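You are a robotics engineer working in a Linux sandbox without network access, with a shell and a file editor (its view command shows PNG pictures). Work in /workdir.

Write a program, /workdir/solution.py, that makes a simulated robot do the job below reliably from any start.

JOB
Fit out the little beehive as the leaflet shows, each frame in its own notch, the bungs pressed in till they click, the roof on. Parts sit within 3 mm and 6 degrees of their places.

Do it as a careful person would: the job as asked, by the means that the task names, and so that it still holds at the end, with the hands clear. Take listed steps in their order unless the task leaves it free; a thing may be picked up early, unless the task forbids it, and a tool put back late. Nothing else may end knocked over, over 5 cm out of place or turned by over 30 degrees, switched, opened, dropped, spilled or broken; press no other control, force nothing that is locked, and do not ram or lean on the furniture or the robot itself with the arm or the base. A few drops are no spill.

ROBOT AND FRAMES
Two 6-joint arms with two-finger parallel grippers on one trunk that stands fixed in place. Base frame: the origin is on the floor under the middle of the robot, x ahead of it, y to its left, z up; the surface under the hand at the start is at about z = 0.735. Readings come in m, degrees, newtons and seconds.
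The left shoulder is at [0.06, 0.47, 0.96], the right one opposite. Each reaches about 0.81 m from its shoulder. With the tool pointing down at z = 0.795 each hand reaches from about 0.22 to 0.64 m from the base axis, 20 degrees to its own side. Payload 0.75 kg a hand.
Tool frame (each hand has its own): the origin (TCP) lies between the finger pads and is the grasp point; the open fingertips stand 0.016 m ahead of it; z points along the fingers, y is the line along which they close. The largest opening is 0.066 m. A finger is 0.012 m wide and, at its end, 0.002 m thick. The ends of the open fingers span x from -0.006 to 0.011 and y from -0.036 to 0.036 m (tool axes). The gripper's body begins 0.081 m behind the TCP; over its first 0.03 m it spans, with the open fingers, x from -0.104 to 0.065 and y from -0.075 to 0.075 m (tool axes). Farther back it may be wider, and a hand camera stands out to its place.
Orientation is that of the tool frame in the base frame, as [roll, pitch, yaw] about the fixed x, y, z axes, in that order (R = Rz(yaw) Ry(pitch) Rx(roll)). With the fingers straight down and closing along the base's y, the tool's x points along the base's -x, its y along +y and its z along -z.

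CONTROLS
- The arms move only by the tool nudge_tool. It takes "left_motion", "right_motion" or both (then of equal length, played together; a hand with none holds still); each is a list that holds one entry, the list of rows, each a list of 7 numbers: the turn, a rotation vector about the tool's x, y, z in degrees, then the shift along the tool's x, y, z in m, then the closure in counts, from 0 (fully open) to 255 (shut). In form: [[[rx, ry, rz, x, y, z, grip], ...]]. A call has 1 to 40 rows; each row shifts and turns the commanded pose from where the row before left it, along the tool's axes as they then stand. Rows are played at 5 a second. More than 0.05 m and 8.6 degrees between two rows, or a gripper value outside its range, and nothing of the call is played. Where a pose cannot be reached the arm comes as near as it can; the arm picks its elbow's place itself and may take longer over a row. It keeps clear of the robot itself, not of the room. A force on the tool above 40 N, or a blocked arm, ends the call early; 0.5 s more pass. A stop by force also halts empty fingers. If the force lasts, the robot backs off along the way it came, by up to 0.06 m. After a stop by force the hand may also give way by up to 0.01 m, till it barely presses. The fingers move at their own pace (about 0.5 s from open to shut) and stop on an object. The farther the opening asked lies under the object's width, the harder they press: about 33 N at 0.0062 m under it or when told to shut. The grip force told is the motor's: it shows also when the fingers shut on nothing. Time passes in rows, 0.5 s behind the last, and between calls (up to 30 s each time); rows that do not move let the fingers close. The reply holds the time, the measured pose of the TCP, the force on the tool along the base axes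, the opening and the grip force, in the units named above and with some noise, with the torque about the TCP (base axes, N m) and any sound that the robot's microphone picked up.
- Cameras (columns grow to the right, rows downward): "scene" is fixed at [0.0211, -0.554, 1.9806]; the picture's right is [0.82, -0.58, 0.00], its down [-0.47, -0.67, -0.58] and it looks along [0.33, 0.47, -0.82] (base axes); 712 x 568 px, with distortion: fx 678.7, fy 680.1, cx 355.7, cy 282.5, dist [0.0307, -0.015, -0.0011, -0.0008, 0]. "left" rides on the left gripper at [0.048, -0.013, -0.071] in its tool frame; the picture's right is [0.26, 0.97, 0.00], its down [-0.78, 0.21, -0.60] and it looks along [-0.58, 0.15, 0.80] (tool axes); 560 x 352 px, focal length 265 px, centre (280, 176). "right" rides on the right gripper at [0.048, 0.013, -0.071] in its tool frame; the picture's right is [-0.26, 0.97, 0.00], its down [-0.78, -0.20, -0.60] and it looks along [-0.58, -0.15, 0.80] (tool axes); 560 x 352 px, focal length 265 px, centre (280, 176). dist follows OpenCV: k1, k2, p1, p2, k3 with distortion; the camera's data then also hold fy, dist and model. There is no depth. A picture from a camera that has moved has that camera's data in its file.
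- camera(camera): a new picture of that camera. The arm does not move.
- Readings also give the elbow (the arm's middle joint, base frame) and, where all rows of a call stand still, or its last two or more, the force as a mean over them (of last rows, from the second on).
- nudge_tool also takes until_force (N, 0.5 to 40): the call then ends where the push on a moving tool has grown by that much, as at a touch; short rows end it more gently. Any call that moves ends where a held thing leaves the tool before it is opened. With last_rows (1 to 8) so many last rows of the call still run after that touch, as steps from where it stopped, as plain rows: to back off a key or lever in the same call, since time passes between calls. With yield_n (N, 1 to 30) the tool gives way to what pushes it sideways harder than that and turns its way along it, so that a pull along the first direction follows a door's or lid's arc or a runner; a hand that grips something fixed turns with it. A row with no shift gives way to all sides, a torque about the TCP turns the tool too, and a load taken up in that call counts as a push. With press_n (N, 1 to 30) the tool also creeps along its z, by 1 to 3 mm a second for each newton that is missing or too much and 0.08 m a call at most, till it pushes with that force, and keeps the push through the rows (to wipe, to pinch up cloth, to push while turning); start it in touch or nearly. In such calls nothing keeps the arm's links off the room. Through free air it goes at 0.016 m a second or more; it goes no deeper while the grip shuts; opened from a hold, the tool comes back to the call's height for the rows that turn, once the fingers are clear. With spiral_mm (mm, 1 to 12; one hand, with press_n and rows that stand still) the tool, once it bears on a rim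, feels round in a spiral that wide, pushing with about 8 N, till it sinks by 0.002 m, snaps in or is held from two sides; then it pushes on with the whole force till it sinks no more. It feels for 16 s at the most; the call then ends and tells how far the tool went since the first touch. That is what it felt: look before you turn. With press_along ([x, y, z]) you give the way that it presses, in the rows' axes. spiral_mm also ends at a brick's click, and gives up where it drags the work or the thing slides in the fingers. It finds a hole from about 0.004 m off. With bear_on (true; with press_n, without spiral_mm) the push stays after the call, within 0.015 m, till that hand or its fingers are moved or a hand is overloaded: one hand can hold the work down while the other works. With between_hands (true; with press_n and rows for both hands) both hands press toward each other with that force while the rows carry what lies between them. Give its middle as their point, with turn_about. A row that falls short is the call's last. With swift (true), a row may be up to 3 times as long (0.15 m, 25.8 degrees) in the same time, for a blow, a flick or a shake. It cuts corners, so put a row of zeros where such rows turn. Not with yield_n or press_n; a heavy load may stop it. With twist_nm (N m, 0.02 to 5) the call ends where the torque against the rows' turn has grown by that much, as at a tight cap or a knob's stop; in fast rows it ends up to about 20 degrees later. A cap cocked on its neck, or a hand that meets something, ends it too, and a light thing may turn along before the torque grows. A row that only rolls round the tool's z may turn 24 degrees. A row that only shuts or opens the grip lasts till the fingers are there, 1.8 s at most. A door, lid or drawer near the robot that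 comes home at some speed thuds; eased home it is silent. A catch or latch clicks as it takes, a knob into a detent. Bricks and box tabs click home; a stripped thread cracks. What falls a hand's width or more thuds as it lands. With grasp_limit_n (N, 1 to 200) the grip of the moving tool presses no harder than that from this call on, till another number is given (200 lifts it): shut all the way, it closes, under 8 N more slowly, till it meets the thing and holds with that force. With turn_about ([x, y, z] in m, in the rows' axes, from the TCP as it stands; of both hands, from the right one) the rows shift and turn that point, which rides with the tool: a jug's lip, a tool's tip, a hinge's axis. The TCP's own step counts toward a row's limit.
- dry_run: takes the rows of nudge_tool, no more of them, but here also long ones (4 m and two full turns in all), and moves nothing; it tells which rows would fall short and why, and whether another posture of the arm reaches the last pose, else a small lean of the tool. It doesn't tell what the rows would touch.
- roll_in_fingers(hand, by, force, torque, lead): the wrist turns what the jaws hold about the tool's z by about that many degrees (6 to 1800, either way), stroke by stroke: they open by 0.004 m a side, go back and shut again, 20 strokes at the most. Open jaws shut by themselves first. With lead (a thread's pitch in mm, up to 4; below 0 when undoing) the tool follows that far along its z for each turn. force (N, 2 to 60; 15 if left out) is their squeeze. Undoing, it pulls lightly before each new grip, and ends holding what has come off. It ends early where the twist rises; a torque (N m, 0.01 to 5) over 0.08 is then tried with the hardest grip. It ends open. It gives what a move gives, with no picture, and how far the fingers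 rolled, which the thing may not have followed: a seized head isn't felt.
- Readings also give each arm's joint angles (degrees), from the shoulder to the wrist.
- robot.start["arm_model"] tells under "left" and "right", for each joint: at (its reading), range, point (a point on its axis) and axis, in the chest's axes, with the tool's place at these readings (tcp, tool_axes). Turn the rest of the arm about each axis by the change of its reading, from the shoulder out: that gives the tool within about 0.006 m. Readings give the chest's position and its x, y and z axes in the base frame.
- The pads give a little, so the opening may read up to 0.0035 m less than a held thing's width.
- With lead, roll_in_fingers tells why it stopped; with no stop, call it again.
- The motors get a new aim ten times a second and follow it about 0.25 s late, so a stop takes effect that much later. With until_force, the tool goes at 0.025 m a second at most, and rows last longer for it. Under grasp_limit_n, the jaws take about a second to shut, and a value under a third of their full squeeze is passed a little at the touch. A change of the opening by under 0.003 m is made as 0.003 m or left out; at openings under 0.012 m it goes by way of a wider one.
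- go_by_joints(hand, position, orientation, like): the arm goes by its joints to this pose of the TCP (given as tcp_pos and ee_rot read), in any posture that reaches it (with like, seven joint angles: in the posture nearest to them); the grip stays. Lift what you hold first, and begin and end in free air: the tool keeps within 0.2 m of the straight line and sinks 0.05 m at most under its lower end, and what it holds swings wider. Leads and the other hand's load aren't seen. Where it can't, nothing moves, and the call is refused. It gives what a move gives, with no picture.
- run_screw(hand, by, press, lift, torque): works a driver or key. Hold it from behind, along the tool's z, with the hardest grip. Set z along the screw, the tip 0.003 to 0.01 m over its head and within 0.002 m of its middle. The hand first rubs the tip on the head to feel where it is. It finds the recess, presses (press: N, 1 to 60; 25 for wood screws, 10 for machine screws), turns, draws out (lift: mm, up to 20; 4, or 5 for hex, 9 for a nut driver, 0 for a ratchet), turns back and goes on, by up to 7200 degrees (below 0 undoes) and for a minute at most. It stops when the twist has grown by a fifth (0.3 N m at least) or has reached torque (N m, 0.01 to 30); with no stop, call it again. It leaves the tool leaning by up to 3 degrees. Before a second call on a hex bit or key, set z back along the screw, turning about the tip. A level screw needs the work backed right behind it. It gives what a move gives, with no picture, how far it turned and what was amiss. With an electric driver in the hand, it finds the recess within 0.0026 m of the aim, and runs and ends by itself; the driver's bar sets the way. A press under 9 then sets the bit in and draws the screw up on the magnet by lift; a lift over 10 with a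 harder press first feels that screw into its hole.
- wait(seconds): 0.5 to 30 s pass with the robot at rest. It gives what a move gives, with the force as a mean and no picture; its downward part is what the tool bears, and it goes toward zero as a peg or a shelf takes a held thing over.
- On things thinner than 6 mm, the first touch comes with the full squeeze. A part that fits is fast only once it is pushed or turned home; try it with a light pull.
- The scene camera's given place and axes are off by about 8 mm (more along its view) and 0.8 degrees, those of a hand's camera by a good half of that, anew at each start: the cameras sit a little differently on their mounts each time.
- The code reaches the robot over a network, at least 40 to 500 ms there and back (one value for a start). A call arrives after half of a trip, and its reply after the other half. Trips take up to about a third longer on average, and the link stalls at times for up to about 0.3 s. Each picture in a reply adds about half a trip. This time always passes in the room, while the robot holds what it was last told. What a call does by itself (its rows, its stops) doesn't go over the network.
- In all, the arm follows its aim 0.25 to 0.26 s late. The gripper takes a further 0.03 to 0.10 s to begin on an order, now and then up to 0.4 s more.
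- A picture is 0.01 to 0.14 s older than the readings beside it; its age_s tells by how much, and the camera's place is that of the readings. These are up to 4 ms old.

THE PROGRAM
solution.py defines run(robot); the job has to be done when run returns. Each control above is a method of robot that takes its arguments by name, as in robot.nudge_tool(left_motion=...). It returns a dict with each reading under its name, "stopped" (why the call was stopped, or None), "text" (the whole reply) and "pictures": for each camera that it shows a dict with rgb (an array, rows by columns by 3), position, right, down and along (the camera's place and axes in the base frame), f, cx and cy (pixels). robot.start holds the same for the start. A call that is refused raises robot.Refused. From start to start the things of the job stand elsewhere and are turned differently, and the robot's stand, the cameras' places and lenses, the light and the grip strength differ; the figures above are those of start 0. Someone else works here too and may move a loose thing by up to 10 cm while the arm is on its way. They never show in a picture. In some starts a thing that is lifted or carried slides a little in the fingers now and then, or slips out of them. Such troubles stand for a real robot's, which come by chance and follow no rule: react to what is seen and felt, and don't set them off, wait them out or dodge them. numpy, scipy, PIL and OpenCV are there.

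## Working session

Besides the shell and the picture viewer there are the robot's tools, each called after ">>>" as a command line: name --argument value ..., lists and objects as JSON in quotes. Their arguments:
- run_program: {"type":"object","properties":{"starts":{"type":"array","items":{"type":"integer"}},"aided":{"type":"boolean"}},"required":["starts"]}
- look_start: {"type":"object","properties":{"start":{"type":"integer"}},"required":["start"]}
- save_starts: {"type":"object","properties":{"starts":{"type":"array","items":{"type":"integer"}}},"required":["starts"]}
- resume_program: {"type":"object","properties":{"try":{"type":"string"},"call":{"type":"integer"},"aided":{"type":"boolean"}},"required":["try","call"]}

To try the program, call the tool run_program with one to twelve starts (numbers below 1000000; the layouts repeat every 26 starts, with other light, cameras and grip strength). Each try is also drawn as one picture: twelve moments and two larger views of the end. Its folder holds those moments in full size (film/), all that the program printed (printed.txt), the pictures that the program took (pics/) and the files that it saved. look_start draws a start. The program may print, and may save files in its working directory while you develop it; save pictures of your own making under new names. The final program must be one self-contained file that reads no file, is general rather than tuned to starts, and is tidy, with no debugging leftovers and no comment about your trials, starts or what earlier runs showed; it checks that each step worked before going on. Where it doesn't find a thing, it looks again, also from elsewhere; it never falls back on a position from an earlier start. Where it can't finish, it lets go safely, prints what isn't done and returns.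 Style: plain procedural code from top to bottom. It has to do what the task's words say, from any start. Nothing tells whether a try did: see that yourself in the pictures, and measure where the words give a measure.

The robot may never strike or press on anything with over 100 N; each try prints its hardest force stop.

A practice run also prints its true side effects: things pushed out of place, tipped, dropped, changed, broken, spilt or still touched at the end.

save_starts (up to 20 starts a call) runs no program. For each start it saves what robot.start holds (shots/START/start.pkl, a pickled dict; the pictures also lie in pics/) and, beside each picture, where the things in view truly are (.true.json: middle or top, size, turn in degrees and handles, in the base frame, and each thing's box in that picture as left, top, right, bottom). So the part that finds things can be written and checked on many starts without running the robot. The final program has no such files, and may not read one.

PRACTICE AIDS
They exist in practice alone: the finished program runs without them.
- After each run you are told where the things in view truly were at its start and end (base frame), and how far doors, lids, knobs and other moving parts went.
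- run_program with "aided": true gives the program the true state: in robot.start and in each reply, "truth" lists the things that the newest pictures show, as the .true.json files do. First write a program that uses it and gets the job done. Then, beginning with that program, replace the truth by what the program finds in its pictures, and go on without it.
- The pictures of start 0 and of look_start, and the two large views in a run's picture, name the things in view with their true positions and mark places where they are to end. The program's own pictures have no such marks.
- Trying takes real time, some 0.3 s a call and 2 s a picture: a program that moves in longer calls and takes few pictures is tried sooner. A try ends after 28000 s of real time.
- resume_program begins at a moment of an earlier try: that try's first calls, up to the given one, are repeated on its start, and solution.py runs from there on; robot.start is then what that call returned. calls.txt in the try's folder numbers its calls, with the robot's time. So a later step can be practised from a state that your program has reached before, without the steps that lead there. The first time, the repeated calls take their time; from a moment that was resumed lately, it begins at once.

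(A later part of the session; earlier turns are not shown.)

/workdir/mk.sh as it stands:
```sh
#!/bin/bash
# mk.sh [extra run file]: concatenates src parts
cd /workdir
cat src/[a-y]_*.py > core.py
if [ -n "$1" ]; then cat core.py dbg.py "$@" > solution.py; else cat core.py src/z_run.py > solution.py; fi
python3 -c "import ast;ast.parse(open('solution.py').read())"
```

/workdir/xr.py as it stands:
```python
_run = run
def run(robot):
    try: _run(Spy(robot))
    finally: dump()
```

```bash
cd /workdir && cat src/d_arm.py src/e_space.py src/f_look.py
```

```text
# ---------------------------------------------------------------- the arms

HANDS = ('left', 'right')
OTHER = {'left': 'right', 'right': 'left'}
SIDE = {'left': -1, 'right': 1}
UPPER_ARM, FOREARM, TOOL = np.array([0.06, 0, 0.2999]), 0.3, 0.19973
STRAIGHT = np.degrees(np.arctan2(UPPER_ARM[0], UPPER_ARM[2]))
LOWEST, HIGHEST = np.array([-175, -104, 15, -175, 8, -175]), np.array([175, 70, 178, 175, 126, 175])
STIFFNESS = np.array([200, 265, 227, 57, 60, 10])
LOADS = {'roof': 2.3, 'crown board': 1.4}
OPEN = 0.066
arms, sounds = {}, []


def shoulder(hand):
    return np.array([0.06, -0.47 * SIDE[hand], 0.96])


def linkage(hand, q):
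    """Elbow, wrist and tool pose that an arm without faults has at the joint angles q."""
    q = np.moveaxis(q, -1, 0)
    upper = turn(2, SIDE[hand] * q[0]) @ turn(1, q[1])
    lower = upper @ turn(1, q[2])
    elbow = shoulder(hand) + upper @ UPPER_ARM
    wrist = elbow + FOREARM * lower[..., 2]
    R = lower @ turn(2, SIDE[hand] * q[3]) @ turn(1, q[4]) @ turn(2, SIDE[hand] * q[5])
    return elbow, wrist, pose(R, wrist + TOOL * R[..., 2])


def tool_pose(hand, q=None):
    """Where the tool truly is when the joints read q, or as they read now."""
    arm = arms[hand]
    return arm['base'] @ linkage(hand, (arm['q'] if q is None else q) + arm['offsets'])[2] @ arm['flange']


def joints_for(hand, T):
    """Joint readings that bring the tool truly to the poses T; a straight elbow means out of reach."""
    arm = arms[hand]
    T = inverse(arm['base']) @ T @ inverse(arm['flange'])
    x, y, z = np.moveaxis(T[..., :3, 3] - TOOL * T[..., :3, 2] - shoulder(hand), -1, 0)
    upper, square = np.linalg.norm(UPPER_ARM), x * x + y * y + z * z
    bend = np.arccos(np.clip((square - upper ** 2 - FOREARM ** 2) / (2 * upper * FOREARM), -1, 1))
    lift = np.arctan2(np.hypot(x, y), z) - np.arctan2(FOREARM * np.sin(bend), upper + FOREARM * np.cos(bend))
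    waist = np.arctan2(y, x)
    M = np.swapaxes(turn(2, np.degrees(waist)) @ turn(1, np.degrees(lift + bend)), -1, -2) @ T[..., :3, :3]
    q = np.degrees(np.stack([waist, lift, bend, np.arctan2(M[..., 1, 2], M[..., 0, 2]), np.arccos(np.clip(M[..., 2, 2], -1, 1)),
                             np.arctan2(M[..., 2, 1], -M[..., 2, 0])], -1))
    return q * [SIDE[hand], 1, 1, SIDE[hand], 1, SIDE[hand]] + [0, -STRAIGHT, STRAIGHT, 0, 0, 0] - arm['offsets']


def joint_room(q):
    """Degrees left to the nearest limit of a joint."""
    return np.minimum(q - LOWEST, HIGHEST - q).min(-1)


def derivative(function, values, size=0.01):
    """Steps in its own frame that the pose function(values) makes for a change of each value."""
    back = inverse(function(values))
    return np.array([as_step(back @ function(values + size * unit)) for unit in np.eye(len(values))]).T / size


def note_pose(hand, read):
    """Sharpens the coarse joint readings with the finer reading of the tool's pose."""
    arm, noise = arms[hand], spread(0.1, 0.05)
    jacobian = derivative(lambda q: linkage(hand, q)[2], arm['q']) / noise[:, None]
    miss = as_step(inverse(linkage(hand, arm['q'])[2]) @ read) / noise
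    arm['q'] = arm['q'] + np.linalg.solve(jacobian.T @ jacobian + np.eye(6) / 0.06 ** 2, jacobian.T @ miss)


def read_pose(hand, reply):
    return pose(Rotation.from_euler('xyz', reply[hand + '_ee_rot'], degrees=True).as_matrix(), reply[hand + '_tcp_pos'])


def note_readings(reply):
    sounds.append(str(reply.get('heard')))
    for hand, arm in arms.items():
        arm['q'], arm['width'] = np.delete(reply[hand + '_joint angles'], 2), reply[hand + '_grip_width']
        arm['force'] = np.array(reply[hand + '_wrist_force'])
        note_pose(hand, read_pose(hand, reply))
    return reply


def lever_of(hand, q):
    T = linkage(hand, q)[2]
    return np.hypot(*(T[:3, 3] - 0.12 * T[:3, 2] - shoulder(hand))[:2])


def lag(hand, q, way):
    """How far the soft joints rest from their command after moving this way (1, -1, or 0 for the middle)."""
    lever, load = lever_of(hand, q), LOADS.get(arms[hand]['held'], 0)
    forward = np.array([-0.1, 1.3 * lever - 0.45, -0.2, -0.15, -0.05, -0.15])
    backward = np.array([0.1, (5.4 + 0.4 * load) * lever - 0.05, 0.75 + 0.1 * load, 0.15, 0.35, 0.15])
    return (forward + backward + way * (forward - backward)) / 2


def grip_counts(width):
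    return int(round(255 * (1 - np.clip(width / OPEN, 0, 1))))


def send(robot, hand, commands, **options):
    """Leads the arm's command through these joint angles, a row each, or more where a row would be too long."""
    arm, rows, reached = arms[hand], [], []
    for command in commands:
        start = reached[-1] if reached else arm['command']
        length, angle = apart(linkage(hand, start)[2], linkage(hand, command)[2])
        count = int(max(length / 0.04, angle / 7, np.abs(command - start).max() / 9)) + 1
        way = np.linspace(start, command, count + 1)
        poses = linkage(hand, way)[2]
        steps = as_step(inverse(poses[:-1]) @ poses[1:])
        rows += np.c_[np.degrees(steps[:, 3:]), steps[:, :3], np.full(count, grip_counts(arm['grip']))].tolist()
        reached += list(way[1:])
    for first in range(0, len(rows), 40):
        reply = note_readings(robot.nudge_tool(**{hand + '_motion': [rows[first:first + 40]]}, **options))
        arm['command'] = reached[:first + 40][-1]
        if reply['stopped']:
            arm['command'] = arm['q'] - lag(hand, arm['q'], 0)
            return False
    return True


def follow(robot, hand, path, touching=False):
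    """Moves the joints along a path, taking up their play wherever one of them turns back."""
    arm = arms[hand]
    before = last = arm['q']
    behind, way, commands = before - arm['command'], np.zeros(6), []
    for q in path:
        way = np.where(np.abs(q - last) > 0.02, np.sign(q - last), way)
        needed = np.where(way != 0, lag(hand, q, way), behind)
        if np.abs(needed - behind).max() > 0.6:
            commands.append(last - behind - 0.9 * (needed - behind))
        commands.append(q - needed)
        last, behind = q, needed
    done = send(robot, hand, commands)
    if done and not touching:
        behind = arm['q'] - arm['command']
        possible = np.clip(behind, lag(hand, arm['q'], 1), lag(hand, arm['q'], -1))
        moved = (way != 0) & (np.ptp(np.vstack([before, *path[:-1], arm['q']]), axis=0) > 0.1)
        arm['command'] = arm['command'] + 0.8 * (behind - np.where(moved, lag(hand, arm['q'], way), possible))
    return done


def eased(start, end, hand):
    """Joint angles from start to end, slow at both ends."""
    length, angle = apart(tool_pose(hand, start), tool_pose(hand, end))
    count = int(max(length / 0.028, angle / 5, np.abs(end - start).max() / 5.5)) + 2
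    return start + (end - start) * (1 - np.cos(np.linspace(0, np.pi, count + 1)[1:, None])) / 2


def straight(hand, start, end, pace):
    """Joint angles that take the tool straight from one pose to another near by."""
    length, angle = apart(start, end)
    return np.clip(joints_for(hand, between(start, end, int(max(length / pace, angle / 3)) + 1)), LOWEST, HIGHEST)


def set_grip(robot, hand, width, **options):
    arms[hand]['grip'] = width
    return send(robot, hand, [arms[hand]['command']], **options)


def start_arms(robot):
    for hand in HANDS:
        camera = inverse(develop(robot.start['pictures'][hand])['view'] @ read_pose(hand, robot.start))
        arms[hand] = dict(base=np.eye(4), offsets=np.zeros(6), flange=np.eye(4), given_camera=camera, camera=camera,
                          grip=OPEN, held=None)
    note_readings(robot.start)
    for hand, arm in arms.items():
        arm['command'] = arm['q'] - lag(hand, arm['q'], 0)


# ---------------------------------------------------------------- keeping clear of the room

things = {}
FINGER_POINTS = np.vstack([surface_points(finger_solids(0)[:1], 7), surface_points(finger_solids(0)[1:3], 16)])
BODY_POINTS = surface_points(HAND_BODY, 22)


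class Trouble(Exception):
    """A step that did not work out."""


def put_thing(name, kind, T):
    things[name] = dict(things.get(name, {}), kind=kind, pose=T)


def model_of(name):
    return MODELS[things[name]['kind']]


def standing(*but):
    """The things whose place is known and that no hand holds."""
    held = [arm['held'] for arm in arms.values()]
    return [name for name, thing in things.items() if thing['pose'] is not None and name not in held and name not in but]


def hand_points(width):
    """Points on the hand, and the room to leave around each."""
    finger = FINGER_POINTS + Y * width / 2
    points = np.vstack([finger, finger * [1, -1, 1], BODY_POINTS])
    return points, np.clip(-0.06 * points[:, 2], 0, 0.005)


def distance_to(model, points, far):
    """How far points in the model's frame lie outside the boxes round its solids, up to far."""
    boxes, points = model['boxes'].astype(np.float32), points.astype(np.float32)
    distance = np.maximum(boxes[:, 0].min(0) - points, points - boxes[:, 1].max(0)).max(-1)
    x, y, z = points[distance < far].T.copy()
    least = np.full(len(x), far, np.float32)
    for (x0, y0, z0), (x1, y1, z1) in boxes:
        least = np.minimum(least, np.maximum.reduce([x0 - x, x - x1, y0 - y, y - y1, z0 - z, z - z1]))
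    distance[distance < far] = least
    return np.minimum(distance, far)


def room_around(points, pad, but=(), far=0.05):
    """For sets of points (sets, points, 3): the least distance of each set to the standing things, up to far."""
    room = np.full(len(points), far)
    low, high = points.min(1), points.max(1)
    for name in standing(*but):
        model, T = model_of(name), things[name]['pose']
        corners = apply(T, model['outline'])
        near = np.maximum(corners.min(0) - high, low - corners.max(0)).max(1) < far + np.max(pad)
        if near.any():
            distance = distance_to(model, apply(inverse(T), points[near]), far + np.max(pad)) - pad
            room[near] = np.minimum(room[near], distance.min(1))
    return room


def arm_points(hand, q, width=None):
    """Points on the forearm and on the hand, as it is or else empty and opened so far, with the room to leave around each."""
    arm = arms[hand]
    points, pad = hand_points(arm['grip'] if width is None else width)
    if arm['held'] and width is None:
        carried = apply(things[arm['held']]['in tool'], model_of(arm['held'])['points'][::5])
        points, pad = np.vstack([points, carried]), np.r_[pad, np.zeros(len(carried))]
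    elbow, wrist, _ = linkage(hand, q + arm['offsets'])
    forearm = apply(arm['base'], elbow[:, None] + np.linspace(0, 1, 8)[:, None] * (wrist - elbow)[:, None])
    return np.concatenate([apply(tool_pose(hand, q), points), forearm], 1), np.r_[pad, np.full(8, 0.045)]


def arm_gap(points, pad, other, other_pad):
    """For each set of one arm's points: the least distance to any of the other arm's."""
    gap, nearest = KDTree(other.reshape(-1, 3)).query(points[:, ::-3], distance_upper_bound=0.15)
    return (gap - other_pad[nearest % len(other_pad)] - pad[::-3]).min(1)


def clearance(hand, q, width=None, coming=()):
    """For each of many sets of joint angles: the least distance to the room and to the other arm, also at its coming angles."""
    own, other = arm_points(hand, q, width), arm_points(OTHER[hand], np.array([arms[OTHER[hand]]['q'], *coming]))
    return np.minimum(room_around(*own), arm_gap(*own, *other) - 0.03)


def raised(hand, q, height):
    """Joint angles with the hand so much higher, and drawn in as far as that takes."""
    T = shift(Z * height) @ tool_pose(hand, q)
    out = T[:3, 3] - TOOL * T[:3, 2] - apply(arms[hand]['base'], [shoulder(hand)])[0]
    T[:2, 3] += out[:2] * min(0, np.sqrt(max(0.58 ** 2 - out[2] ** 2, 0.01)) / np.hypot(*out[:2]) - 1)
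    higher = joints_for(hand, T)
    if joint_room(higher) < 0 or np.abs(higher - q)[3:].max() > 60:
        higher[3:] = q[3:]
    return np.clip(higher, LOWEST, HIGHEST)


def way_grade(hand, stations):
    """How well a way keeps clear of everything, from 0 (too close) to 3; near its ends it may come as close as they are."""
    q = np.vstack([stations[0], *(eased(a, b, hand) for a, b in zip(stations, stations[1:]))])
    q = np.vstack([np.stack([q[:-1], (q[:-1] + q[1:]) / 2], 1).reshape(-1, 6), q[-1]])
    gone = np.r_[0, np.cumsum(np.linalg.norm(np.diff(tool_pose(hand, q)[:, :3, 3], axis=0), axis=1))]
    room = clearance(hand, q)
    return sum((room + 0.002 > np.minimum(np.minimum(room[0] + slope * gone, room[-1] + slope * (gone[-1] - gone)), margin)).all()
               for margin, slope in ((0.008, 0.1), (0.025, 0.1), (0.025, 0.3)))


def ways_to(hand, goal):
    """Ways to try, each as a list of stations: the direct one, ever higher ones, and then detours."""
    start = arms[hand]['q']
    for ups in sorted(itertools.product((0, 0.04, 0.09, 0.15, 0.22), repeat=2), key=sum):
        yield [start, *(raised(hand, q, up) for q, up in zip((start, goal), ups) if up), goal]
    for _ in range(60):
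        first, last = (raised(hand, q, random.uniform(0.02, 0.2)) for q in (start, goal))
        middle = (first + last) / 2 + random.normal(size=6) * [12, 10, 15, 25, 20, 25] - [0, 15, -10, 0, 0, 0]
        yield [start, first, np.clip(middle, LOWEST, HIGHEST), last, goal]


def travel(robot, hand, goal):
    """Takes the arm to these joint angles through free air."""
    grade, way = 0, None
    for number, stations in enumerate(ways_to(hand, goal)):
        grade, way = max((grade, way), (way_grade(hand, stations), stations), key=lambda one: one[0])
        if grade > (2 if number < 24 else 1):
            break
    if grade < 3: note('way grade', grade, number)  #D
    if way is None:
        raise Trouble('the %s arm finds no free way' % hand)
    if not follow(robot, hand, np.vstack([eased(a, b, hand) for a, b in zip(way, way[1:])])):
        raise Trouble('the %s arm was stopped on its way' % hand)


def park(robot, hand):
    resting = np.array([-60, -25, 112, 0, 90, 0])
    if np.abs(arms[hand]['q'] - resting).max() > 5:
        travel(robot, hand, resting)


# ---------------------------------------------------------------- looking, and calibrating on the hive

BOARD_TOP, BOARD_THICKNESS = 0.744, 0.009
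FAULTS = np.r_[1, 1, 1, 3, 2, 3, spread([18, 18, 6], 0.7), spread(1.5, 0.3)]
scene = {}


def photograph(robot, camera):
    picture = develop(robot.camera(camera=camera)['pictures'][camera])
    if camera in arms:
        arm = arms[camera]
        note_pose(camera, inverse(arm['given_camera'] @ picture['view']))
        picture.update(q=arm['q'], width=arm['width'])
        place_picture(picture, camera)
    else:
        picture['view'] = scene.get('view', picture['view'])
    for hand, arm in arms.items():
        if hand != camera and (arm['held'] or camera == 'scene'):
            picture['hidden'] |= mask_of(picture, finger_solids(arm['width']) + HAND_BODY, tool_pose(hand))
    return picture


def place_picture(picture, hand):
    tool = tool_pose(hand, picture['q'])
    picture['view'] = inverse(tool @ arms[hand]['camera'])
    picture['hidden'] = mask_of(picture, finger_solids(picture['width']), tool)


def screens(*but):
    """What may stand in the way of a look."""
    held = [(model_of(arm['held']), tool_pose(hand) @ things[arm['held']]['in tool'])
            for hand, arm in arms.items() if arm['held'] not in (None, *but)]
    return held + [(model_of(name), things[name]['pose']) for name in standing('table', 'board', 'stand', 'clutter', *but)]


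def viewpoints(hand, target, distances, elevations, count=2500):
    """Joint angles from which the hand's camera looks past the fingers at the target."""
    azimuth, roll = random.uniform(-180, 180, (2, count))
    sight = turn(2, azimuth) @ turn(1, 90 + random.uniform(*elevations, count)) @ turn(2, roll)
    camera = pose(sight @ turn(0, -17), target - sight[:, :, 2] * random.uniform(*distances, (count, 1)))
    q = joints_for(hand, camera @ inverse(arms[hand]['camera']))
    return q[(joint_room(q) > 8) & (np.abs(q[:, 3]) < 110)]


def sets_level(T, height):
    return pose(turn(2, np.degrees(np.arctan2(T[1, 0] - T[0, 1], T[0, 0] + T[1, 1]))), [T[0, 3], T[1, 3], height])


def find_hive(robot):
    """Finds the hive in the scene camera's picture. From here on, all places are reckoned from it."""
    for _ in range(3):
        picture = photograph(robot, 'scene')
        x, y, yaw = (v.ravel() for v in np.meshgrid(np.arange(0.4, 0.7, 0.007), np.arange(-0.3, 0.3, 0.007), np.arange(-16, 17, 4)))
        poses = pose(turn(2, yaw), np.c_[x, y, np.full(len(x), BOARD_TOP)])
        scores = rough_scores(picture, MODELS['hive'], poses, shown(picture, MODELS['hive'], poses[len(poses) // 2]), 2)
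        fits = []
        for start in poses[np.argsort(-scores)[:12]]:
            doubt = covariance([10, 10, 1], [0.2, 0.2, 3]) + covariance(8, 0.6, inverse(picture['view'] @ start))
            fits.append((refine([(picture, MODELS['hive'], ())], start, start, doubt, (5, 4, 3, 2, 2)), start, doubt))
        fit, start, doubt = max(fits, key=lambda one: one[0]['score'])
        if fit['score'] > 0.4:
            break
    else:
        raise Trouble('the hive was not found')
    views = [(picture, MODELS['hive'], ()), (picture, MODELS['board'], [(MODELS['hive'], fit['pose'])])]
    seen = refine(views, fit['pose'], start, doubt, (5, 4, 3, 2, 2))['pose']
    hive = sets_level(seen, BOARD_TOP)
    scene['view'] = picture['view'] = picture['view'] @ seen @ inverse(hive)
    for name in ('hive', 'board', 'table', 'clutter'):
        put_thing(name, name, hive)
    put_thing('leaflet', 'leaflet', hive @ pose(turn(1, 32), [0.17, 0, -BOARD_THICKNESS]))
    return picture


def calibrate_camera(hand, pictures):
    """Finds the camera's true place on the hand from the outlines of the fingers."""
    views, given = [], arms[hand]['given_camera']
    for picture in pictures:
        model = build_model(finger_solids(picture['width']), gap=0.5)
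        tips = (model['stuff'] == 'wedge') & (model['points'][:, 2] > -0.036)
        model.update({key: value[tips] for key, value in model.items() if len(value) == len(tips)}, smooth=tips[tips])
        views.append((dict(picture, view=np.eye(4), hidden=np.zeros_like(picture['hidden'])), model, ()))
    fit = search(views, inverse(given), covariance(3.5, 0.3, given), 6000, 8)
    arms[hand]['camera'] = inverse(fit['pose'])
    return fit['score'] > 0.6


def hive_in_camera(hand, q, faults):
    """Gives the arm these faults, in units of their usual size; returns where its camera would see the hive."""
    arm, values = arms[hand], faults * FAULTS
    arm.update(offsets=values[:6], base=shift(shoulder(hand)) @ as_pose(values[6:12]) @ shift(-shoulder(hand)),
               flange=as_pose(values[12:]))
    return inverse(tool_pose(hand, q) @ arm['camera']) @ things['hive']['pose']


def fit_faults(hand, sightings):
    """The arm's faults that explain the sightings of the hive best, their covariance, and each sighting's misfit."""
    faults = np.zeros(len(FAULTS))
    for round_ in range(7):
        information, pull, misfits = np.eye(len(faults)), -faults, []
        for q, seen, doubt in sightings:
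            jacobian = derivative(lambda values: hive_in_camera(hand, q, values), faults)
            miss, weight = as_step(inverse(hive_in_camera(hand, q, faults)) @ seen), np.linalg.inv(doubt)
            misfits.append(miss @ weight @ miss)
            weight = weight / (1 + misfits[-1] / 20 * (round_ > 2))
            information, pull = information + jacobian.T @ weight @ jacobian, pull + jacobian.T @ weight @ miss
        faults = faults + np.linalg.solve(information, pull)
    return faults, np.linalg.inv(information), np.array(misfits)


def telling_views(hand, count):
    """Views of the hive that together tell most about the arm's faults, in a handy order."""
    candidates = viewpoints(hand, apply(things['hive']['pose'], [[-0.02, 0, 0.08]])[0], (0.2, 0.3), (35, 80))
    candidates = candidates[clearance(hand, candidates, OPEN) > 0.04][:60]
    rows = [derivative(lambda values: hive_in_camera(hand, q, values), np.zeros(len(FAULTS))) / spread(0.4, 0.15)[:, None]
            for q in candidates]
    hive_in_camera(hand, arms[hand]['q'], np.zeros(len(FAULTS)))
    information, chosen = np.eye(len(FAULTS)), []
    for _ in range(count):
        chosen.append(np.argmax([np.linalg.slogdet(information + row.T @ row)[1] for row in rows]))
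        information = information + rows[chosen[-1]].T @ rows[chosen[-1]]
    return sorted(candidates[chosen], key=lambda q: q[5])


def calibrate_arm(robot, hand):
    """Looks at the hive from several sides and works out how the arm and its camera differ from their readings."""
    pictures = []
    for count in (6, 4, 4):
        for q, width in zip(telling_views(hand, count), (OPEN, 0.045, 0.025, 0.035, 0.055, OPEN)):
            arms[hand]['grip'] = width
            travel(robot, hand, q)
            pictures.append(photograph(robot, hand))
        arms[hand]['grip'] = OPEN
        if not calibrate_camera(hand, pictures):
            continue
        sightings, (faults, doubt, misfits) = [], fit_faults(hand, [])
        for picture in pictures + pictures[:2]:
            jacobian = derivative(lambda values: hive_in_camera(hand, picture['q'], values), faults)
            noise = covariance(0.2, 0.04, inverse(hive_in_camera(hand, picture['q'], faults)))
            place_picture(picture, hand)
            if not any(q is picture['q'] for q, _, _ in sightings):
                fit = search([(picture, MODELS['hive'], ())], things['hive']['pose'], jacobian @ doubt @ jacobian.T + 25 * noise, 8000)
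                if fit['score'] > 0.55:
                    sightings.append((picture['q'], picture['view'] @ fit['pose'], fit['doubt'] + noise))
                    faults, doubt, misfits = fit_faults(hand, sightings)
        hive_in_camera(hand, arms[hand]['q'], faults)
        note('misfits', hand, misfits)  #D
        if (misfits < 30).sum() >= 5:
            arms[hand]['open view'] = pictures[0]
            return put_thing('stand', 'stand', arms[hand]['base'])
    raise Trouble('the %s arm could not be calibrated' % hand)
```

```bash
cd /workdir && cp -r src v/src_bak6 && ./mk.sh xr.py && cat src/g_find.py
```

```text
# ---------------------------------------------------------------- finding the parts

# Hue, how far it may be off, least and most saturation.
TINTS = {'red': (3, 13, 0.38, 1), 'yellow': (52, 11, 0.25, 1), 'brown': (16, 14, 0.22, 1), 'green': (125, 35, 0.14, 1),
         'teal': (185, 40, 0.05, 1), 'wood': (40, 16, 0.04, 0.7), 'white': (0, 180, 0, 0.14), 'metal': (0, 180, 0, 0.2),
         'black': (0, 180, 0, 0.3)}
FRAMES = ('honey', 'foundation', 'brood')
UPRIGHT, ON_FACE, ON_SIDE, ON_HEAD = np.eye(3), turn(1, 90), turn(0, 90), turn(0, 180)
# The ways in which a part can lie, each with the turn about the upright after which it looks the same.
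RESTS = {'block': [(UPRIGHT, 180), (ON_FACE, 360), (ON_SIDE, 360), (ON_HEAD, 180)],
         'landing': [(UPRIGHT, 360)],
         'bung': [(UPRIGHT, 1), (ON_FACE, 360), (ON_HEAD, 1)],
         'crown': [(UPRIGHT, 180)], 'roof': [(UPRIGHT, 180)],
         **{kind: [(UPRIGHT, 180)] + [(turn(0, tilt), 360) for tilt in (90, 20, 43, 66, 108)] for kind in (*FRAMES, 'excluder', 'feeder')}}


def corners_of(kind):
    return np.vstack([corners for _, corners in SOLIDS[kind]]) / 1000


def middle_of(kind):
    return MODELS[kind]['outline'].mean(0)


def resting(kind, R, spots):
    """Poses of a part that is turned by R and lies with its middle over these spots of the ground."""
    offset = -R @ middle_of(kind)
    offset[2] = -(corners_of(kind) @ R[2]).min()
    return pose(R, spots + offset)


def ground(places, *but):
    """The highest points of the standing things over these places."""
    spots, eye = np.c_[places[:, :2], np.full(len(places), 0.6)], np.array([0.5, 0, 60])
    shares = [free_share(model_of(name), apply(inverse(things[name]['pose']), [eye])[0], apply(inverse(things[name]['pose']), spots))
              for name in standing('clutter', *but)]
    return np.c_[places[:, :2], 60 - 59.4 * np.min(shares, 0)]


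def spots_around(centre, reach, gap, *but):
    """Spots of the ground within both arms' field, and those right under the centre, where a part may have been caught."""
    x, y = np.meshgrid(np.arange(0.19, 0.78, gap), np.arange(-0.64, 0.64, gap))
    near = np.hypot(x - centre[0], y - centre[1]) < reach
    spots = ground(np.c_[x[near], y[near]], *but)
    under = list(itertools.product((-0.004, 0, 0.004), (-0.004, 0, 0.004), np.arange(0.015, BOARD_TOP - centre[2], -0.005)))
    spots = np.vstack([spots, centre + np.reshape(under, (-1, 3))])
    return spots[spots[:, 2] < BOARD_TOP + 0.15]


def in_sight(picture, points):
    local = apply(picture['view'], points)
    return (local[..., 2] > 0.02) & ~pixel_values(picture['hidden'], project(picture, local), True)


def tinted(picture, tint, points):
    hue, span, least, most = TINTS[tint]
    values = pixel_values(picture['hsv'], project(picture, apply(picture['view'], points)), -1)
    return (np.abs((values[..., 0] - hue + 180) % 360 - 180) <= span) & (values[..., 1] >= least) & (values[..., 1] <= most)


def tint_share(pictures, kind, T, blinds):
    """How much of the part's first solid shows in its colour."""
    tint, corners = SOLIDS[kind][0]
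    points = apply(T, (corners.min(0) + np.ptp(corners, axis=0) * list(itertools.product((0.2, 0.5, 0.8), repeat=3))) / 1000)
    hits = [tinted(picture, tint, points)[in_sight(picture, points) & unscreened(inverse(picture['view'])[:3, 3], points, blinds)]
            for picture in pictures]
    return sum(map(np.sum, hits)) / max(sum(map(len, hits)), 1)


def guesses(picture, kind, rest, period, spots):
    """Poses of a part that rests in this way over these spots, as the picture's colours and edges suggest, with their scores."""
    tint, corners = SOLIDS[kind][0]
    propped = 0.006 * Z * (0.01 < abs(rest[2, 2]) < 0.99)
    spots, model, found = spots[in_sight(picture, spots + Z * middle_of(kind)[2])] + propped, MODELS[kind], []
    for yaw in np.arange(0, period, min(15, 0.9 / np.ptp(corners_of(kind), axis=0).max())):
        poses = resting(kind, turn(2, yaw) @ rest, spots)
        poses = poses[tinted(picture, tint, apply(poses, [corners.mean(0) / 1000])[:, 0])]
        if len(poses):
            index = shown(picture, model, poses[len(poses) // 2], in_view=False)
            poses = poses[np.argsort(-rough_scores(picture, model, poses, index[::len(index) // 16 + 1], 3))[:150]]
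            found += zip(rough_scores(picture, model, poses, index, 2), poses)
    return distinct(found, 4)


def distinct(scored, count):
    kept = []
    for score, T in sorted(scored, key=lambda one: -one[0])[:600]:
        if len(kept) < count and all(np.linalg.norm(T[:3, 3] - other[:3, 3]) > 0.012 or np.trace(T[:3, :3].T @ other[:3, :3]) < 2.8
                                     for _, other in kept):
            kept.append((score, T))
    return kept


def note_fit(name, fit):
    """Notes where a part lies, not sunk into what it lies on."""
    points = apply(fit['pose'], model_of(name)['points'])
    sunk = min(room_around(points[None], 0, standing('table', 'board'))[0], 0)
    over = np.abs(points.mean(0) - things['hive']['pose'][:3, 3])[:2].max() < 0.13
    things[name]['on hive'] = bool(over and points[:, 2].min() > BOARD_TOP + 0.008)
    things[name].update(pose=shift(-sunk * Z) @ fit['pose'], doubt=fit['doubt'], last=fit['pose'][:3, 3], searches=0)


def lying_fits(name, pictures, spots, count, keep):
    """Fits of a part that lies somewhere over these spots, in its colour and in no other thing's place, the best first."""
    kind, blinds, starts, fits = things[name]['kind'], screens(name), [], []
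    for rest, period in RESTS[kind]:
        found = [guess for picture in pictures for guess in guesses(picture, kind, rest, period, spots)]
        starts += distinct(found, count if rest is UPRIGHT else count // 2)
    for _, T in starts:
        views = [(picture, MODELS[kind], blinds) for picture in pictures if in_sight(picture, apply(T, corners_of(kind))).any()]
        fit = search(views, T, covariance([5, 5, 4], [8, 8, 12], shift(middle_of(kind)) @ pose(T[:3, :3].T)), 1 + 1000 * keep, keep)
        room = room_around(apply(fit['pose'], MODELS[kind]['points'])[None], 0, (name, 'clutter'))[0]
        if -0.006 < room < 0.006 and tint_share(pictures, kind, fit['pose'], blinds) > 0.35:
            fits.append(fit)
    return sorted(fits, key=merit, reverse=True)


def spot_part(name, pictures, centre, reach):
    """Looks for a part in the pictures, within reach of centre, and tells whether it was found."""
    fits = lying_fits(name, pictures, spots_around(centre, reach, 0.006, name), 24, 0)
    if fits:
        middle = apply(fits[0]['pose'], [middle_of(things[name]['kind'])])[0]
        fits += lying_fits(name, pictures, spots_around(middle, 0.02, 0.003, name), 4, 2)
    fits = [fit for fit in fits if fit['score'] > 0.55 and fit['count'] > 80]
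    if fits:
        note_fit(name, max(fits, key=merit))
    note('spot', name, len(pictures), *([max(fits, key=merit)] if fits else ['NOT FOUND']))  #D
    return bool(fits)


def spot_held_frames(pictures):
    """Finds the frames and the excluder that stand in the holders of the parts board."""
    board = things['board']['pose']
    stands = [('honey', 'frame holder', board @ shift([0.078, y, 0])) for y in 0.187 + 0.052 * np.arange(5)]
    stands.append(('excluder', 'excluder holder', board @ shift([-0.1, -0.185, 0])))
    for number, (_, holder, T) in enumerate(stands):
        put_thing('holder %d' % number, holder, T)
    for number, (kind, _, T) in enumerate(stands):
        blinds = screens() + [(MODELS[other], U) for other, _, U in stands if U is not T]
        if kind in FRAMES:
            kind = max(FRAMES, key=lambda kind: 0.15 if kind == 'foundation' else tint_share(pictures, kind, T, blinds))
        fit = refine([(picture, MODELS[kind], blinds) for picture in pictures], T, T, covariance([2, 2, 1], 1.5), (5, 5, 3, 2, 2))
        names = [name for name, thing in things.items() if thing['kind'] == kind and thing['pose'] is None]
        note('holder', number, kind, fit)  #D
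        if names and fit['score'] > 0.5:
            note_fit(names[0], fit)


def free_hand(robot, hand):
    """Gets the other arm out of this one's way."""
    if not arms[OTHER[hand]]['held']:
        park(robot, OTHER[hand])


def seen_from(picture, points, blinds):
    eye = inverse(picture['view'])[:3, 3]
    seen = in_sight(picture, points) & (np.linalg.norm(points - eye, axis=1) < 0.42)
    seen[seen] = unscreened(eye, points[seen], blinds)
    return seen


def look_over(robot, points, pictures, count, distances=(0.24, 0.33)):
    """Adds pictures, from different sides, of those of the points that the pictures so far show least."""
    blinds, views = screens(), []
    for hand in HANDS:
        q = viewpoints(hand, points[random.integers(len(points), size=2500)], distances, (50, 85))
        q = q[tool_pose(hand, q)[:, 2, 3] > BOARD_TOP + 0.125][:200]
        for one in q[room_around(*arm_points(hand, q, OPEN)) > 0.02][:120]:
            picture = dict(arms[hand]['open view'], view=inverse(tool_pose(hand, one) @ arms[hand]['camera']))
            views.append((hand, one, seen_from(picture, points, blinds), inverse(picture['view'])[:3, 3]))
    if not views:
        return pictures
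    wanted, chosen = 0.3 ** sum((seen_from(picture, points, blinds) for picture in pictures if 'q' in picture), np.zeros(len(points))), []
    seen, eyes = (np.array([view[k] for view in views]) for k in (2, 3))
    worth = np.array([1 - np.abs(q - arms[hand]['q']).sum() / 3000 for hand, q, _, _ in views])
    for _ in range(count):
        best = np.argmax(seen @ wanted * worth)
        chosen.append(views[best][:2])
        wanted, worth = wanted * 0.3 ** seen[best], worth * np.clip(np.linalg.norm(eyes - eyes[best], axis=1) / 0.15, 0.4, 1)
    for hand, q in sorted(chosen, key=lambda view: (view[0], view[1][5])):
        free_hand(robot, hand)
        arms[hand]['grip'] = OPEN
        travel(robot, hand, q)
        pictures = pictures + [photograph(robot, hand)]
    return pictures


def missing():
    order = ('roof', 'feeder', 'crown', *FRAMES, 'excluder', 'landing', 'block', 'bung')
    return sorted((name for name, thing in things.items() if thing['pose'] is None), key=lambda name: order.index(things[name]['kind']))


def survey(robot, picture):
    """Looks over the whole table and finds the parts."""
    centre = things['hive']['pose'][:3, 3] - 0.1 * X
    spots = spots_around(centre, 0.52, 0.03)
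    spots = spots[spots[:, 2] < BOARD_TOP + 0.005]
    pictures = look_over(robot, spots + 0.02 * Z, [picture], 8)
    spot_held_frames(pictures)
    for count in (0, 4, 4):
        if missing():
            pictures = look_over(robot, spots + 0.01 * Z, pictures, count)
        for name in missing():
            spot_part(name, pictures, centre, 1)
    del things['clutter']


def look_for(robot, name):
    """Looks for a part anew, near its last place first, and tells whether it was found."""
    centre, pictures = things[name].get('last', things['hive']['pose'][:3, 3]), []
    for reach, count in ((0.14, 2), (0.14, 2), (0.3, 4), (1, 8)):
        spots = spots_around(centre, reach, reach ** 0.5 / 25)
        pictures = look_over(robot, spots + 0.015 * Z, pictures, count)
        if spot_part(name, pictures, centre, reach):
            return True
    return False


def sight(picture, name):
    """Fits a standing thing to one more picture."""
    thing = things[name]
    doubt = thing.get('doubt', 0) + covariance(1.2, 0.8, shift(middle_of(thing['kind'])))
    return search([(picture, model_of(name), screens(name))], thing['pose'], doubt, 500, 2)


def notice_changes(picture):
    """Forgets the places of the parts that the picture should show but does not, and tells whether there are any."""
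    known = len(standing())
    for name in standing():
        if 'last' in things[name] and not things[name]['on hive'] and np.linalg.norm(apply(picture['view'], [things[name]['pose'][:3, 3]])) < 0.4:
            whole = len(shown(picture, model_of(name), things[name]['pose'], in_view=False))
            if len(shown(picture, model_of(name), things[name]['pose'], screens(name))) > max(25, 0.6 * whole):
                if sight(picture, name)['score'] < 0.35:
                    note('GONE', name, sight(picture, name))  #D
                    things[name]['pose'] = None
    return len(standing()) < known


def follow_hive(picture):
    """Notes where the hive has got to if it was pushed, and sets the picture's view right by it."""
    T = things['hive']['pose']
    views, wobble = [(picture, MODELS['hive'], screens('hive'))], covariance(0.8, 0.2, inverse(picture['view'] @ T))
    for mm, degrees, tries in ((2, 1, 500), (50, 12, 40000)):
        push = covariance([mm, mm, 0], [0, 0, degrees])
        fit = search(views, T, push + wobble, tries)
        note('hive', mm, 'score %.2f n %d' % (fit['score'], fit['count']), inverse(T) @ fit['pose'])  #D
        if fit['count'] < 150:
            return
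        if fit['score'] > 0.55:
            moved = T @ as_pose(push @ np.linalg.solve(push + wobble, as_step(inverse(T) @ fit['pose'])))
            if np.abs(apply(moved - T, corners_of('hive'))).max() > 0.0012:
                note('HIVE MOVED', inverse(T) @ moved)  #D
                for name in standing():
                    if name == 'hive' or things[name].get('on hive'):
                        things[name]['pose'] = moved @ inverse(T) @ things[name]['pose']
            picture['view'] = picture['view'] @ fit['pose'] @ inverse(things['hive']['pose'])
            return


def confirm(robot, name):
    """Makes sure of a part's place, and of those of its neighbours."""
    thing = things[name]
    if thing['pose'] is not None:
        points = [apply(things[one]['pose'], model_of(one)['points'] + 4 * model_of(one)['outward'])
                  for one in [name] + ['hive'] * thing['on hive']]
        points = np.vstack([some[::len(some) // 60 + 1] for some in points])
        for picture in look_over(robot, points, [], 1, (0.17, 0.26)):
            if thing['on hive']:
                follow_hive(picture)
            fit = sight(picture, name)
            note('confirm', name, fit)  #D
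            if fit['score'] > 0.45 and fit['strain'] < 30:
                note_fit(name, fit)
                notice_changes(picture)
            else:
                thing['pose'] = None
    for other in missing():
        searches = things[other].get('searches', 0)
        if searches < (3 if other == name else 1) and not look_for(robot, other):
            things[other]['searches'] = searches + 1
    if thing['pose'] is None:
        raise Trouble('the %s was not found' % name)
```

```bash
cd /workdir && cat src/h_plan.py
```

```text
# ---------------------------------------------------------------- choosing grasps and ways

PAD = np.array([0.0032, 0, 0.012])
ABOVE = 0.014
ALONG_BAR = range(-36, 37, 6)
# For each kind: the axis that the fingers close along, the width there, and the points for the pads' middle.
GRIPS = {'block': [(1, 26, [-3, -1.5, 0, 1.5, 3], [0], [38]), (1, 50, [0], [0], [20]), (0, 12, [0], [0], [24, 34])],
         'landing': [(1, 36, [-14.5], [0], [14.5, 15.5]), (0, 10, [-14.5], [-8, 0, 8], [14.5, 15.5])],
         'excluder': [(1, 10, ALONG_BAR, [0], [81, 83.5]), (2, 10.5, [56.5], [-2, 2], [81.75])],
         'feeder': [(1, 14, ALONG_BAR, [0], [80, 81.5]), (2, 10.7, [55.5], [-2, 2], [78.65])],
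         'crown': [(1, 14, ALONG_BAR, [0], [19, 21, 23])],
         'roof': [(0, 16, [0], ALONG_BAR, [47, 50, 53])],
         'bung': [(1, 28, [0], [0], [15])],
         **{kind: [(1, 18, ALONG_BAR, [0], [76, 78.5]), (2, 11, [54.5], [-3, 3], [76.5])] for kind in FRAMES}}
grasp_lists = {}


def grasps_of(kind):
    """The poses of the tool on a part, with the width held and a cost for holding it off its middle or by its edge."""
    if kind not in grasp_lists:
        lists = []
        for axis, width, *ranges in GRIPS[kind]:
            x, y, z, angle, flip = np.array(list(itertools.product(*ranges, range(0, 360, 5), (0, 180)))).T
            across = (turn(2, 90), np.eye(3), turn(0, 90))[axis]
            G = pose(across @ turn(1, angle) @ turn(2, flip), np.c_[x, y, z] / 1000) @ shift(-PAD)
            fit = (flip == 0) | (kind == 'landing' or axis == 2)
            points, pad = hand_points(width / 1000 + 0.004)
            fit[fit] = (distance_to(MODELS[kind], apply(G[fit], points), 0.01) - pad).min(1) > 0.001
            lists.append((G[fit], np.full(fit.sum(), width / 1000), ((x * x + y * y) / 18 ** 2 + (z - z.min()) / 4)[fit]))
        grasp_lists[kind] = [np.concatenate(column) for column in zip(*lists)]
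    return grasp_lists[kind]


def likenesses(kind, gap=15):
    """The turns after which a part looks the same."""
    return pose(turn(2, np.arange(0, 360, {'landing': 360, 'bung': gap}.get(kind, 180))))


def berth(base, T, gates, lead=0.0, drops=(0.0,), loose=False):
    """A place for a part on the thing base. On its way in, it passes narrow mouths at the heights gates, and it comes
    from lead in front of the place. It may be let go at the heights drops. A loose place does not centre the part."""
    return dict(base=base, pose=T, gates=gates, lead=lead, drops=np.array(drops), loose=loose)


def notch(number, kind):
    bar = SOLIDS[kind][0][1][:, 2].min()
    seat = shift(np.array([0, NOTCHES[number][0], 100.2 - bar]) / 1000)
    return berth('hive', seat, (0.117 - seat[2, 3], 0.1 - seat[2, 3], 0.0168), drops=(0, 0.004, 0.007, 0.01))


def berth_pose(place):
    return things[place['base']]['pose'] @ place['pose']


def way_out(name):
    """How high a part has to be lifted till it is clear of what surrounds it."""
    heights = np.arange(0.02, 0.125, 0.005)
    room = room_around(apply(shift(Z * heights[:, None]) @ things[name]['pose'], model_of(name)['points'][::3]), 0, (name,))
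    return heights[np.argmax(room > 0.006)]


def backed(P):
    """The tool's pose before it comes down to P, and after it has left."""
    return shift(0.03 * Z - 0.025 * P[..., :3, 2]) @ P


def reach_costs(hand, P, lifted, caution):
    """Joint angles for the tool's poses P, and a cost that is infinite where the way to them is out of reach.
    Caution (0 to 1) leaves a margin for a part that sits otherwise in the fingers than planned."""
    q = joints_for(hand, np.stack([P, lifted, backed(P)]))
    room = np.minimum(joint_room(q) - 3 * caution, q[..., 2] - 21 - 12 * caution).min(0)
    sight = P[..., 2, :3] @ arms[hand]['camera'][:3, 2]
    cost = 3 * (1 + sight) + 8 / np.maximum(room + 3, 3) + 20 / q[0, ..., 4].clip(1)
    smooth, level = np.ptp(q, axis=0).max(-1) < 60 - 15 * caution, np.abs(P[..., 2, 1]) < 0.72
    return q[0], np.where((room > 0) & smooth & level, cost, np.inf)


def hand_room(name, P, width):
    """The room round the hand, opened so far, while it comes down to each of the tool's poses P."""
    points, pad = hand_points(width)
    room = np.concatenate([room_around(apply(P[first:first + 300], points), pad, (name,), 0.008) for first in range(0, len(P), 300)])
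    for higher in (shift(0.012 * Z) @ P, backed(P)):
        near = room > -0.002
        room[near] = np.minimum(room[near], room_around(apply(higher[near], points), pad, (name,), 0.008))
    return room


def room_costs(name, P, widths, cost, caution):
    """Adds to the finite costs for want of room."""
    for width in np.unique(widths):
        chosen = np.isfinite(cost) & (widths == width)
        if chosen.any():
            room = hand_room(name, P[chosen], width) + 0.0015 - 0.003 * caution
            cost[chosen] += np.where(room > 0, 0.004 / (room.clip(0) + 0.0015), np.inf)
    return cost


def taking(hand, name, T, G, widths, height, caution, roughly=False):
    """For each likeness of the part at T and each grasp: the tool's pose, the joint angles and the cost of taking it."""
    P = (T @ likenesses(things[name]['kind']))[:, None] @ G
    q, cost = reach_costs(hand, P, shift(height * Z) @ P, 0.6 * caution)
    return P, q, cost if roughly else room_costs(name, P, widths + 0.007, cost, 0.6)


def putting(hand, name, place, G, widths, caution, roughly=False):
    """The same for putting it in a place, with the heights at which it is let go as a further, first axis."""
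    T = berth_pose(place)
    P = (T @ likenesses(things[name]['kind']))[:, None] @ G
    lifted = shift((place['gates'][0] + ABOVE) * Z - place['lead'] * T[:3, 0]) @ P
    P = shift(place['drops'][:, None, None, None] * Z) @ P
    q, cost = reach_costs(hand, P, np.broadcast_to(lifted, P.shape), caution)
    cost += (place['drops'] - place['drops'][0])[:, None, None] / 0.006
    return P, q, cost if roughly else room_costs(name, P, widths + 0.003, cost, caution)


def table_places(name, lying):
    """Free spots of the table for a part that stands upright, or may also lie."""
    kind, count = things[name]['kind'], 3000
    rests = np.array([R for R, _ in RESTS[kind][:1 + lying]])
    spots = ground(np.c_[random.uniform(0.22, 0.5, count), random.uniform(-0.4, 0.4, count) * random.uniform(0.2, 1, count)], name)
    R = turn(2, random.uniform(0, 360, count)) @ rests[random.integers(len(rests), size=count)]
    poses = np.array([resting(kind, *pair) for pair in zip(R, spots)])
    level = np.ptp(ground(apply(poses, MODELS[kind]['outline']).reshape(-1, 3), name)[:, 2].reshape(count, -1), axis=1) < 0.001
    room = room_around(apply(poses, surface_points(SOLIDS[kind], 25)), 0, (name, 'table', 'board'))
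    free = level & (spots[:, 2] < BOARD_TOP + 0.001) & (room > 0.015)
    return [berth('table', inverse(things['table']['pose']) @ T, (0.006,)) for T in poses[free][:120]]


def spare_places(name):
    """Places where a part can wait for a new grip: on the table, or in a free notch for the one that cannot stand."""
    kind, upside_down = things[name]['kind'], things[name]['pose'][2, 2] < -0.5
    if kind != 'excluder':
        return table_places(name, kind == 'block' or upside_down)
    places = [notch(number, kind) for number in range(len(NOTCHES))]
    return [place for place in places if room_around(apply(berth_pose(place), model_of(name)['points'])[None], 0, (name, 'hive'))[0] > 0.004]


def leaning(degrees):
    """Leans the tool about its pads, toward one finger."""
    return shift(PAD) @ pose(turn(0, degrees)) @ shift(-PAD)


def moves_of(name, home, caution, lean):
    """Moves that bring a part home or to a place on the way there, or with no home given just lift it, each with its cost."""
    T, height = things[name]['pose'], way_out(name)
    G, widths, costs = grasps_of(things[name]['kind'])
    takes = {hand: taking(hand, name, T, G @ leaning(lean), widths, height, caution) for hand in HANDS}

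    def best_move(hand, place, roughly=False):
        P, q, cost = takes[hand]
        k = np.flatnonzero(np.isfinite(cost.min(0)))
        total = costs[k] + cost[:, None, k]
        if place:
            _, end_q, end_cost = putting(hand, name, place, G[k], widths[k], caution, roughly)
            total = total + end_cost.min(0) + np.abs(q[:, None, k] - end_q[0])[..., 3:].sum(-1) / 200
        if not np.isfinite(total).any():
            return np.inf, None
        like, _, best = np.unravel_index(total.argmin(), total.shape)
        grasp = likenesses(things[name]['kind'])[like] @ G[k[best]]
        return total.min(), dict(hand=hand, grasp=grasp, lean=leaning(lean), width=widths[k[best]], place=place)

    def onward(hand, place, roughly=False):
        k = np.flatnonzero(np.isfinite(ends[hand]))
        cost = taking(hand, name, berth_pose(place), G[k], widths[k], place['gates'][0] + ABOVE, caution, roughly)[2]
        return (ends[hand][k] + cost).min(initial=np.inf)

    moves = [best_move(hand, home) for hand in HANDS]
    if home and min(cost for cost, _ in moves) > 12 and any(np.isfinite(cost).any() for _, _, cost in takes.values()):
        ends = {hand: costs + putting(hand, name, home, G, widths, caution)[2].min((0, 1)) for hand in HANDS}
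        places = spare_places(name)
        rough = [min(best_move(hand, place, True)[0] for hand in HANDS) + min(onward(hand, place, True) for hand in HANDS) for place in places]
        for number in np.argsort(rough)[:min(15, np.isfinite(rough).sum())]:
            cost, move = min((best_move(hand, places[number]) for hand in HANDS), key=lambda one: one[0])
            moves.append((cost + min(onward(hand, places[number]) for hand in HANDS) + 2, move))
    return moves


def plan_move(name, home):
    """The next move of a part: the hand, its grasp and lean, the width held, and the place to bring it to."""
    choices = (1, [0]), (0.6, [0]), (0.6, [5, -5]), (0.6, [10, -10]), (0.3, [0, 15, -15])
    for place, (caution, leans) in itertools.product((home, None), choices):
        cost, move = min((one for lean in leans for one in moves_of(name, place, caution, lean)), key=lambda one: one[0])
        if np.isfinite(cost):
            note('PLAN', name, move['hand'], cost, (caution, leans[0]), things[name]['pose'] @ move['grasp'], move['place'] is home)  #D
            return move
    raise Trouble('neither hand can get at the %s' % name)


def plan_hand_over(hand, home):
    """Joint angles that hold the part upright in the air, and a grasp on it there for the other hand, with the width held."""
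    name, other = arms[hand]['held'], OTHER[hand]
    G, widths, costs = grasps_of(things[name]['kind'])
    ends = costs + np.minimum(putting(other, name, home, G, widths, 1)[2].min((0, 1)), 30)
    T = pose(turn(2, random.uniform(0, 360, 1500)), random.uniform([0.26, -0.2, 0.86], [0.5, 0.2, 1.02], (1500, 3)))
    P = T @ inverse(things[name]['in tool'])
    q = joints_for(hand, np.stack([P, P @ shift(-0.05 * Z)]))
    good = np.flatnonzero((joint_room(q).min(0) > 10) & (np.ptp(q, axis=0).max(-1) < 35))[:200]
    options = []
    for k in good[room_around(*arm_points(hand, q[0, good])) > 0.04][:60] if len(good) else ():
        _, taking_q, cost = taking(other, name, T[k], G, widths, 0.02, 1, True)
        like, grasp = np.unravel_index(np.argsort(cost + ends, None)[:300:3], cost.shape)
        own = arm_points(other, taking_q[like, grasp], widths.max() + 0.022)
        gap = np.minimum(arm_gap(*own, *arm_points(hand, q[:, k], 0.04)), room_around(*own, (name,)))
        total = np.where(gap > 0.015, cost[like, grasp] + ends[grasp] + 0.1 / gap.clip(0.015), np.inf)
        like, grasp = like[total.argmin()], grasp[total.argmin()]
        options.append((total.min(), q[0, k], likenesses(things[name]['kind'])[like] @ G[grasp], widths[grasp]))
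    cost, *plan = min(options, key=lambda option: option[0], default=[np.inf])
    note('HAND OVER', len(good), len(options), cost, *plan)  #D
    return plan if np.isfinite(cost) else None


def leaflet():
    """The leaflet's steps in their order, each with its parts, and each part with its kind and its place."""
    frames = [('honey', 4), ('foundation', 3), ('brood', 2), ('foundation', 1), ('honey', 0)]
    return [[('entrance block', 'block', berth('hive', shift([-0.07255, 0, 0.0218]), (0.018,), lead=0.012)),
             ('landing board', 'landing', berth('hive', shift([-0.105, 0, 0.0118]), (0.013,), lead=0.012))],
            [('frame %d' % (number + 1), kind, notch(number, kind)) for kind, number in frames],
            [('queen excluder', 'excluder', notch(5, 'excluder')), ('feeder', 'feeder', notch(6, 'feeder'))],
            [('crown board', 'crown', berth('hive', shift([0, 0, 0.1128]), (0.0045,)))],
            [(name, 'bung', berth('crown board', shift([0, y, 0.0036]), (0.012,), drops=(0.004,)))
             for name, y in (('first bung', 0.0695), ('second bung', -0.0695))],
            [('roof', 'roof', berth('hive', shift([0, 0, 0.1098]), (0.033, 0.009), drops=(0.0018,), loose=True))]]
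```

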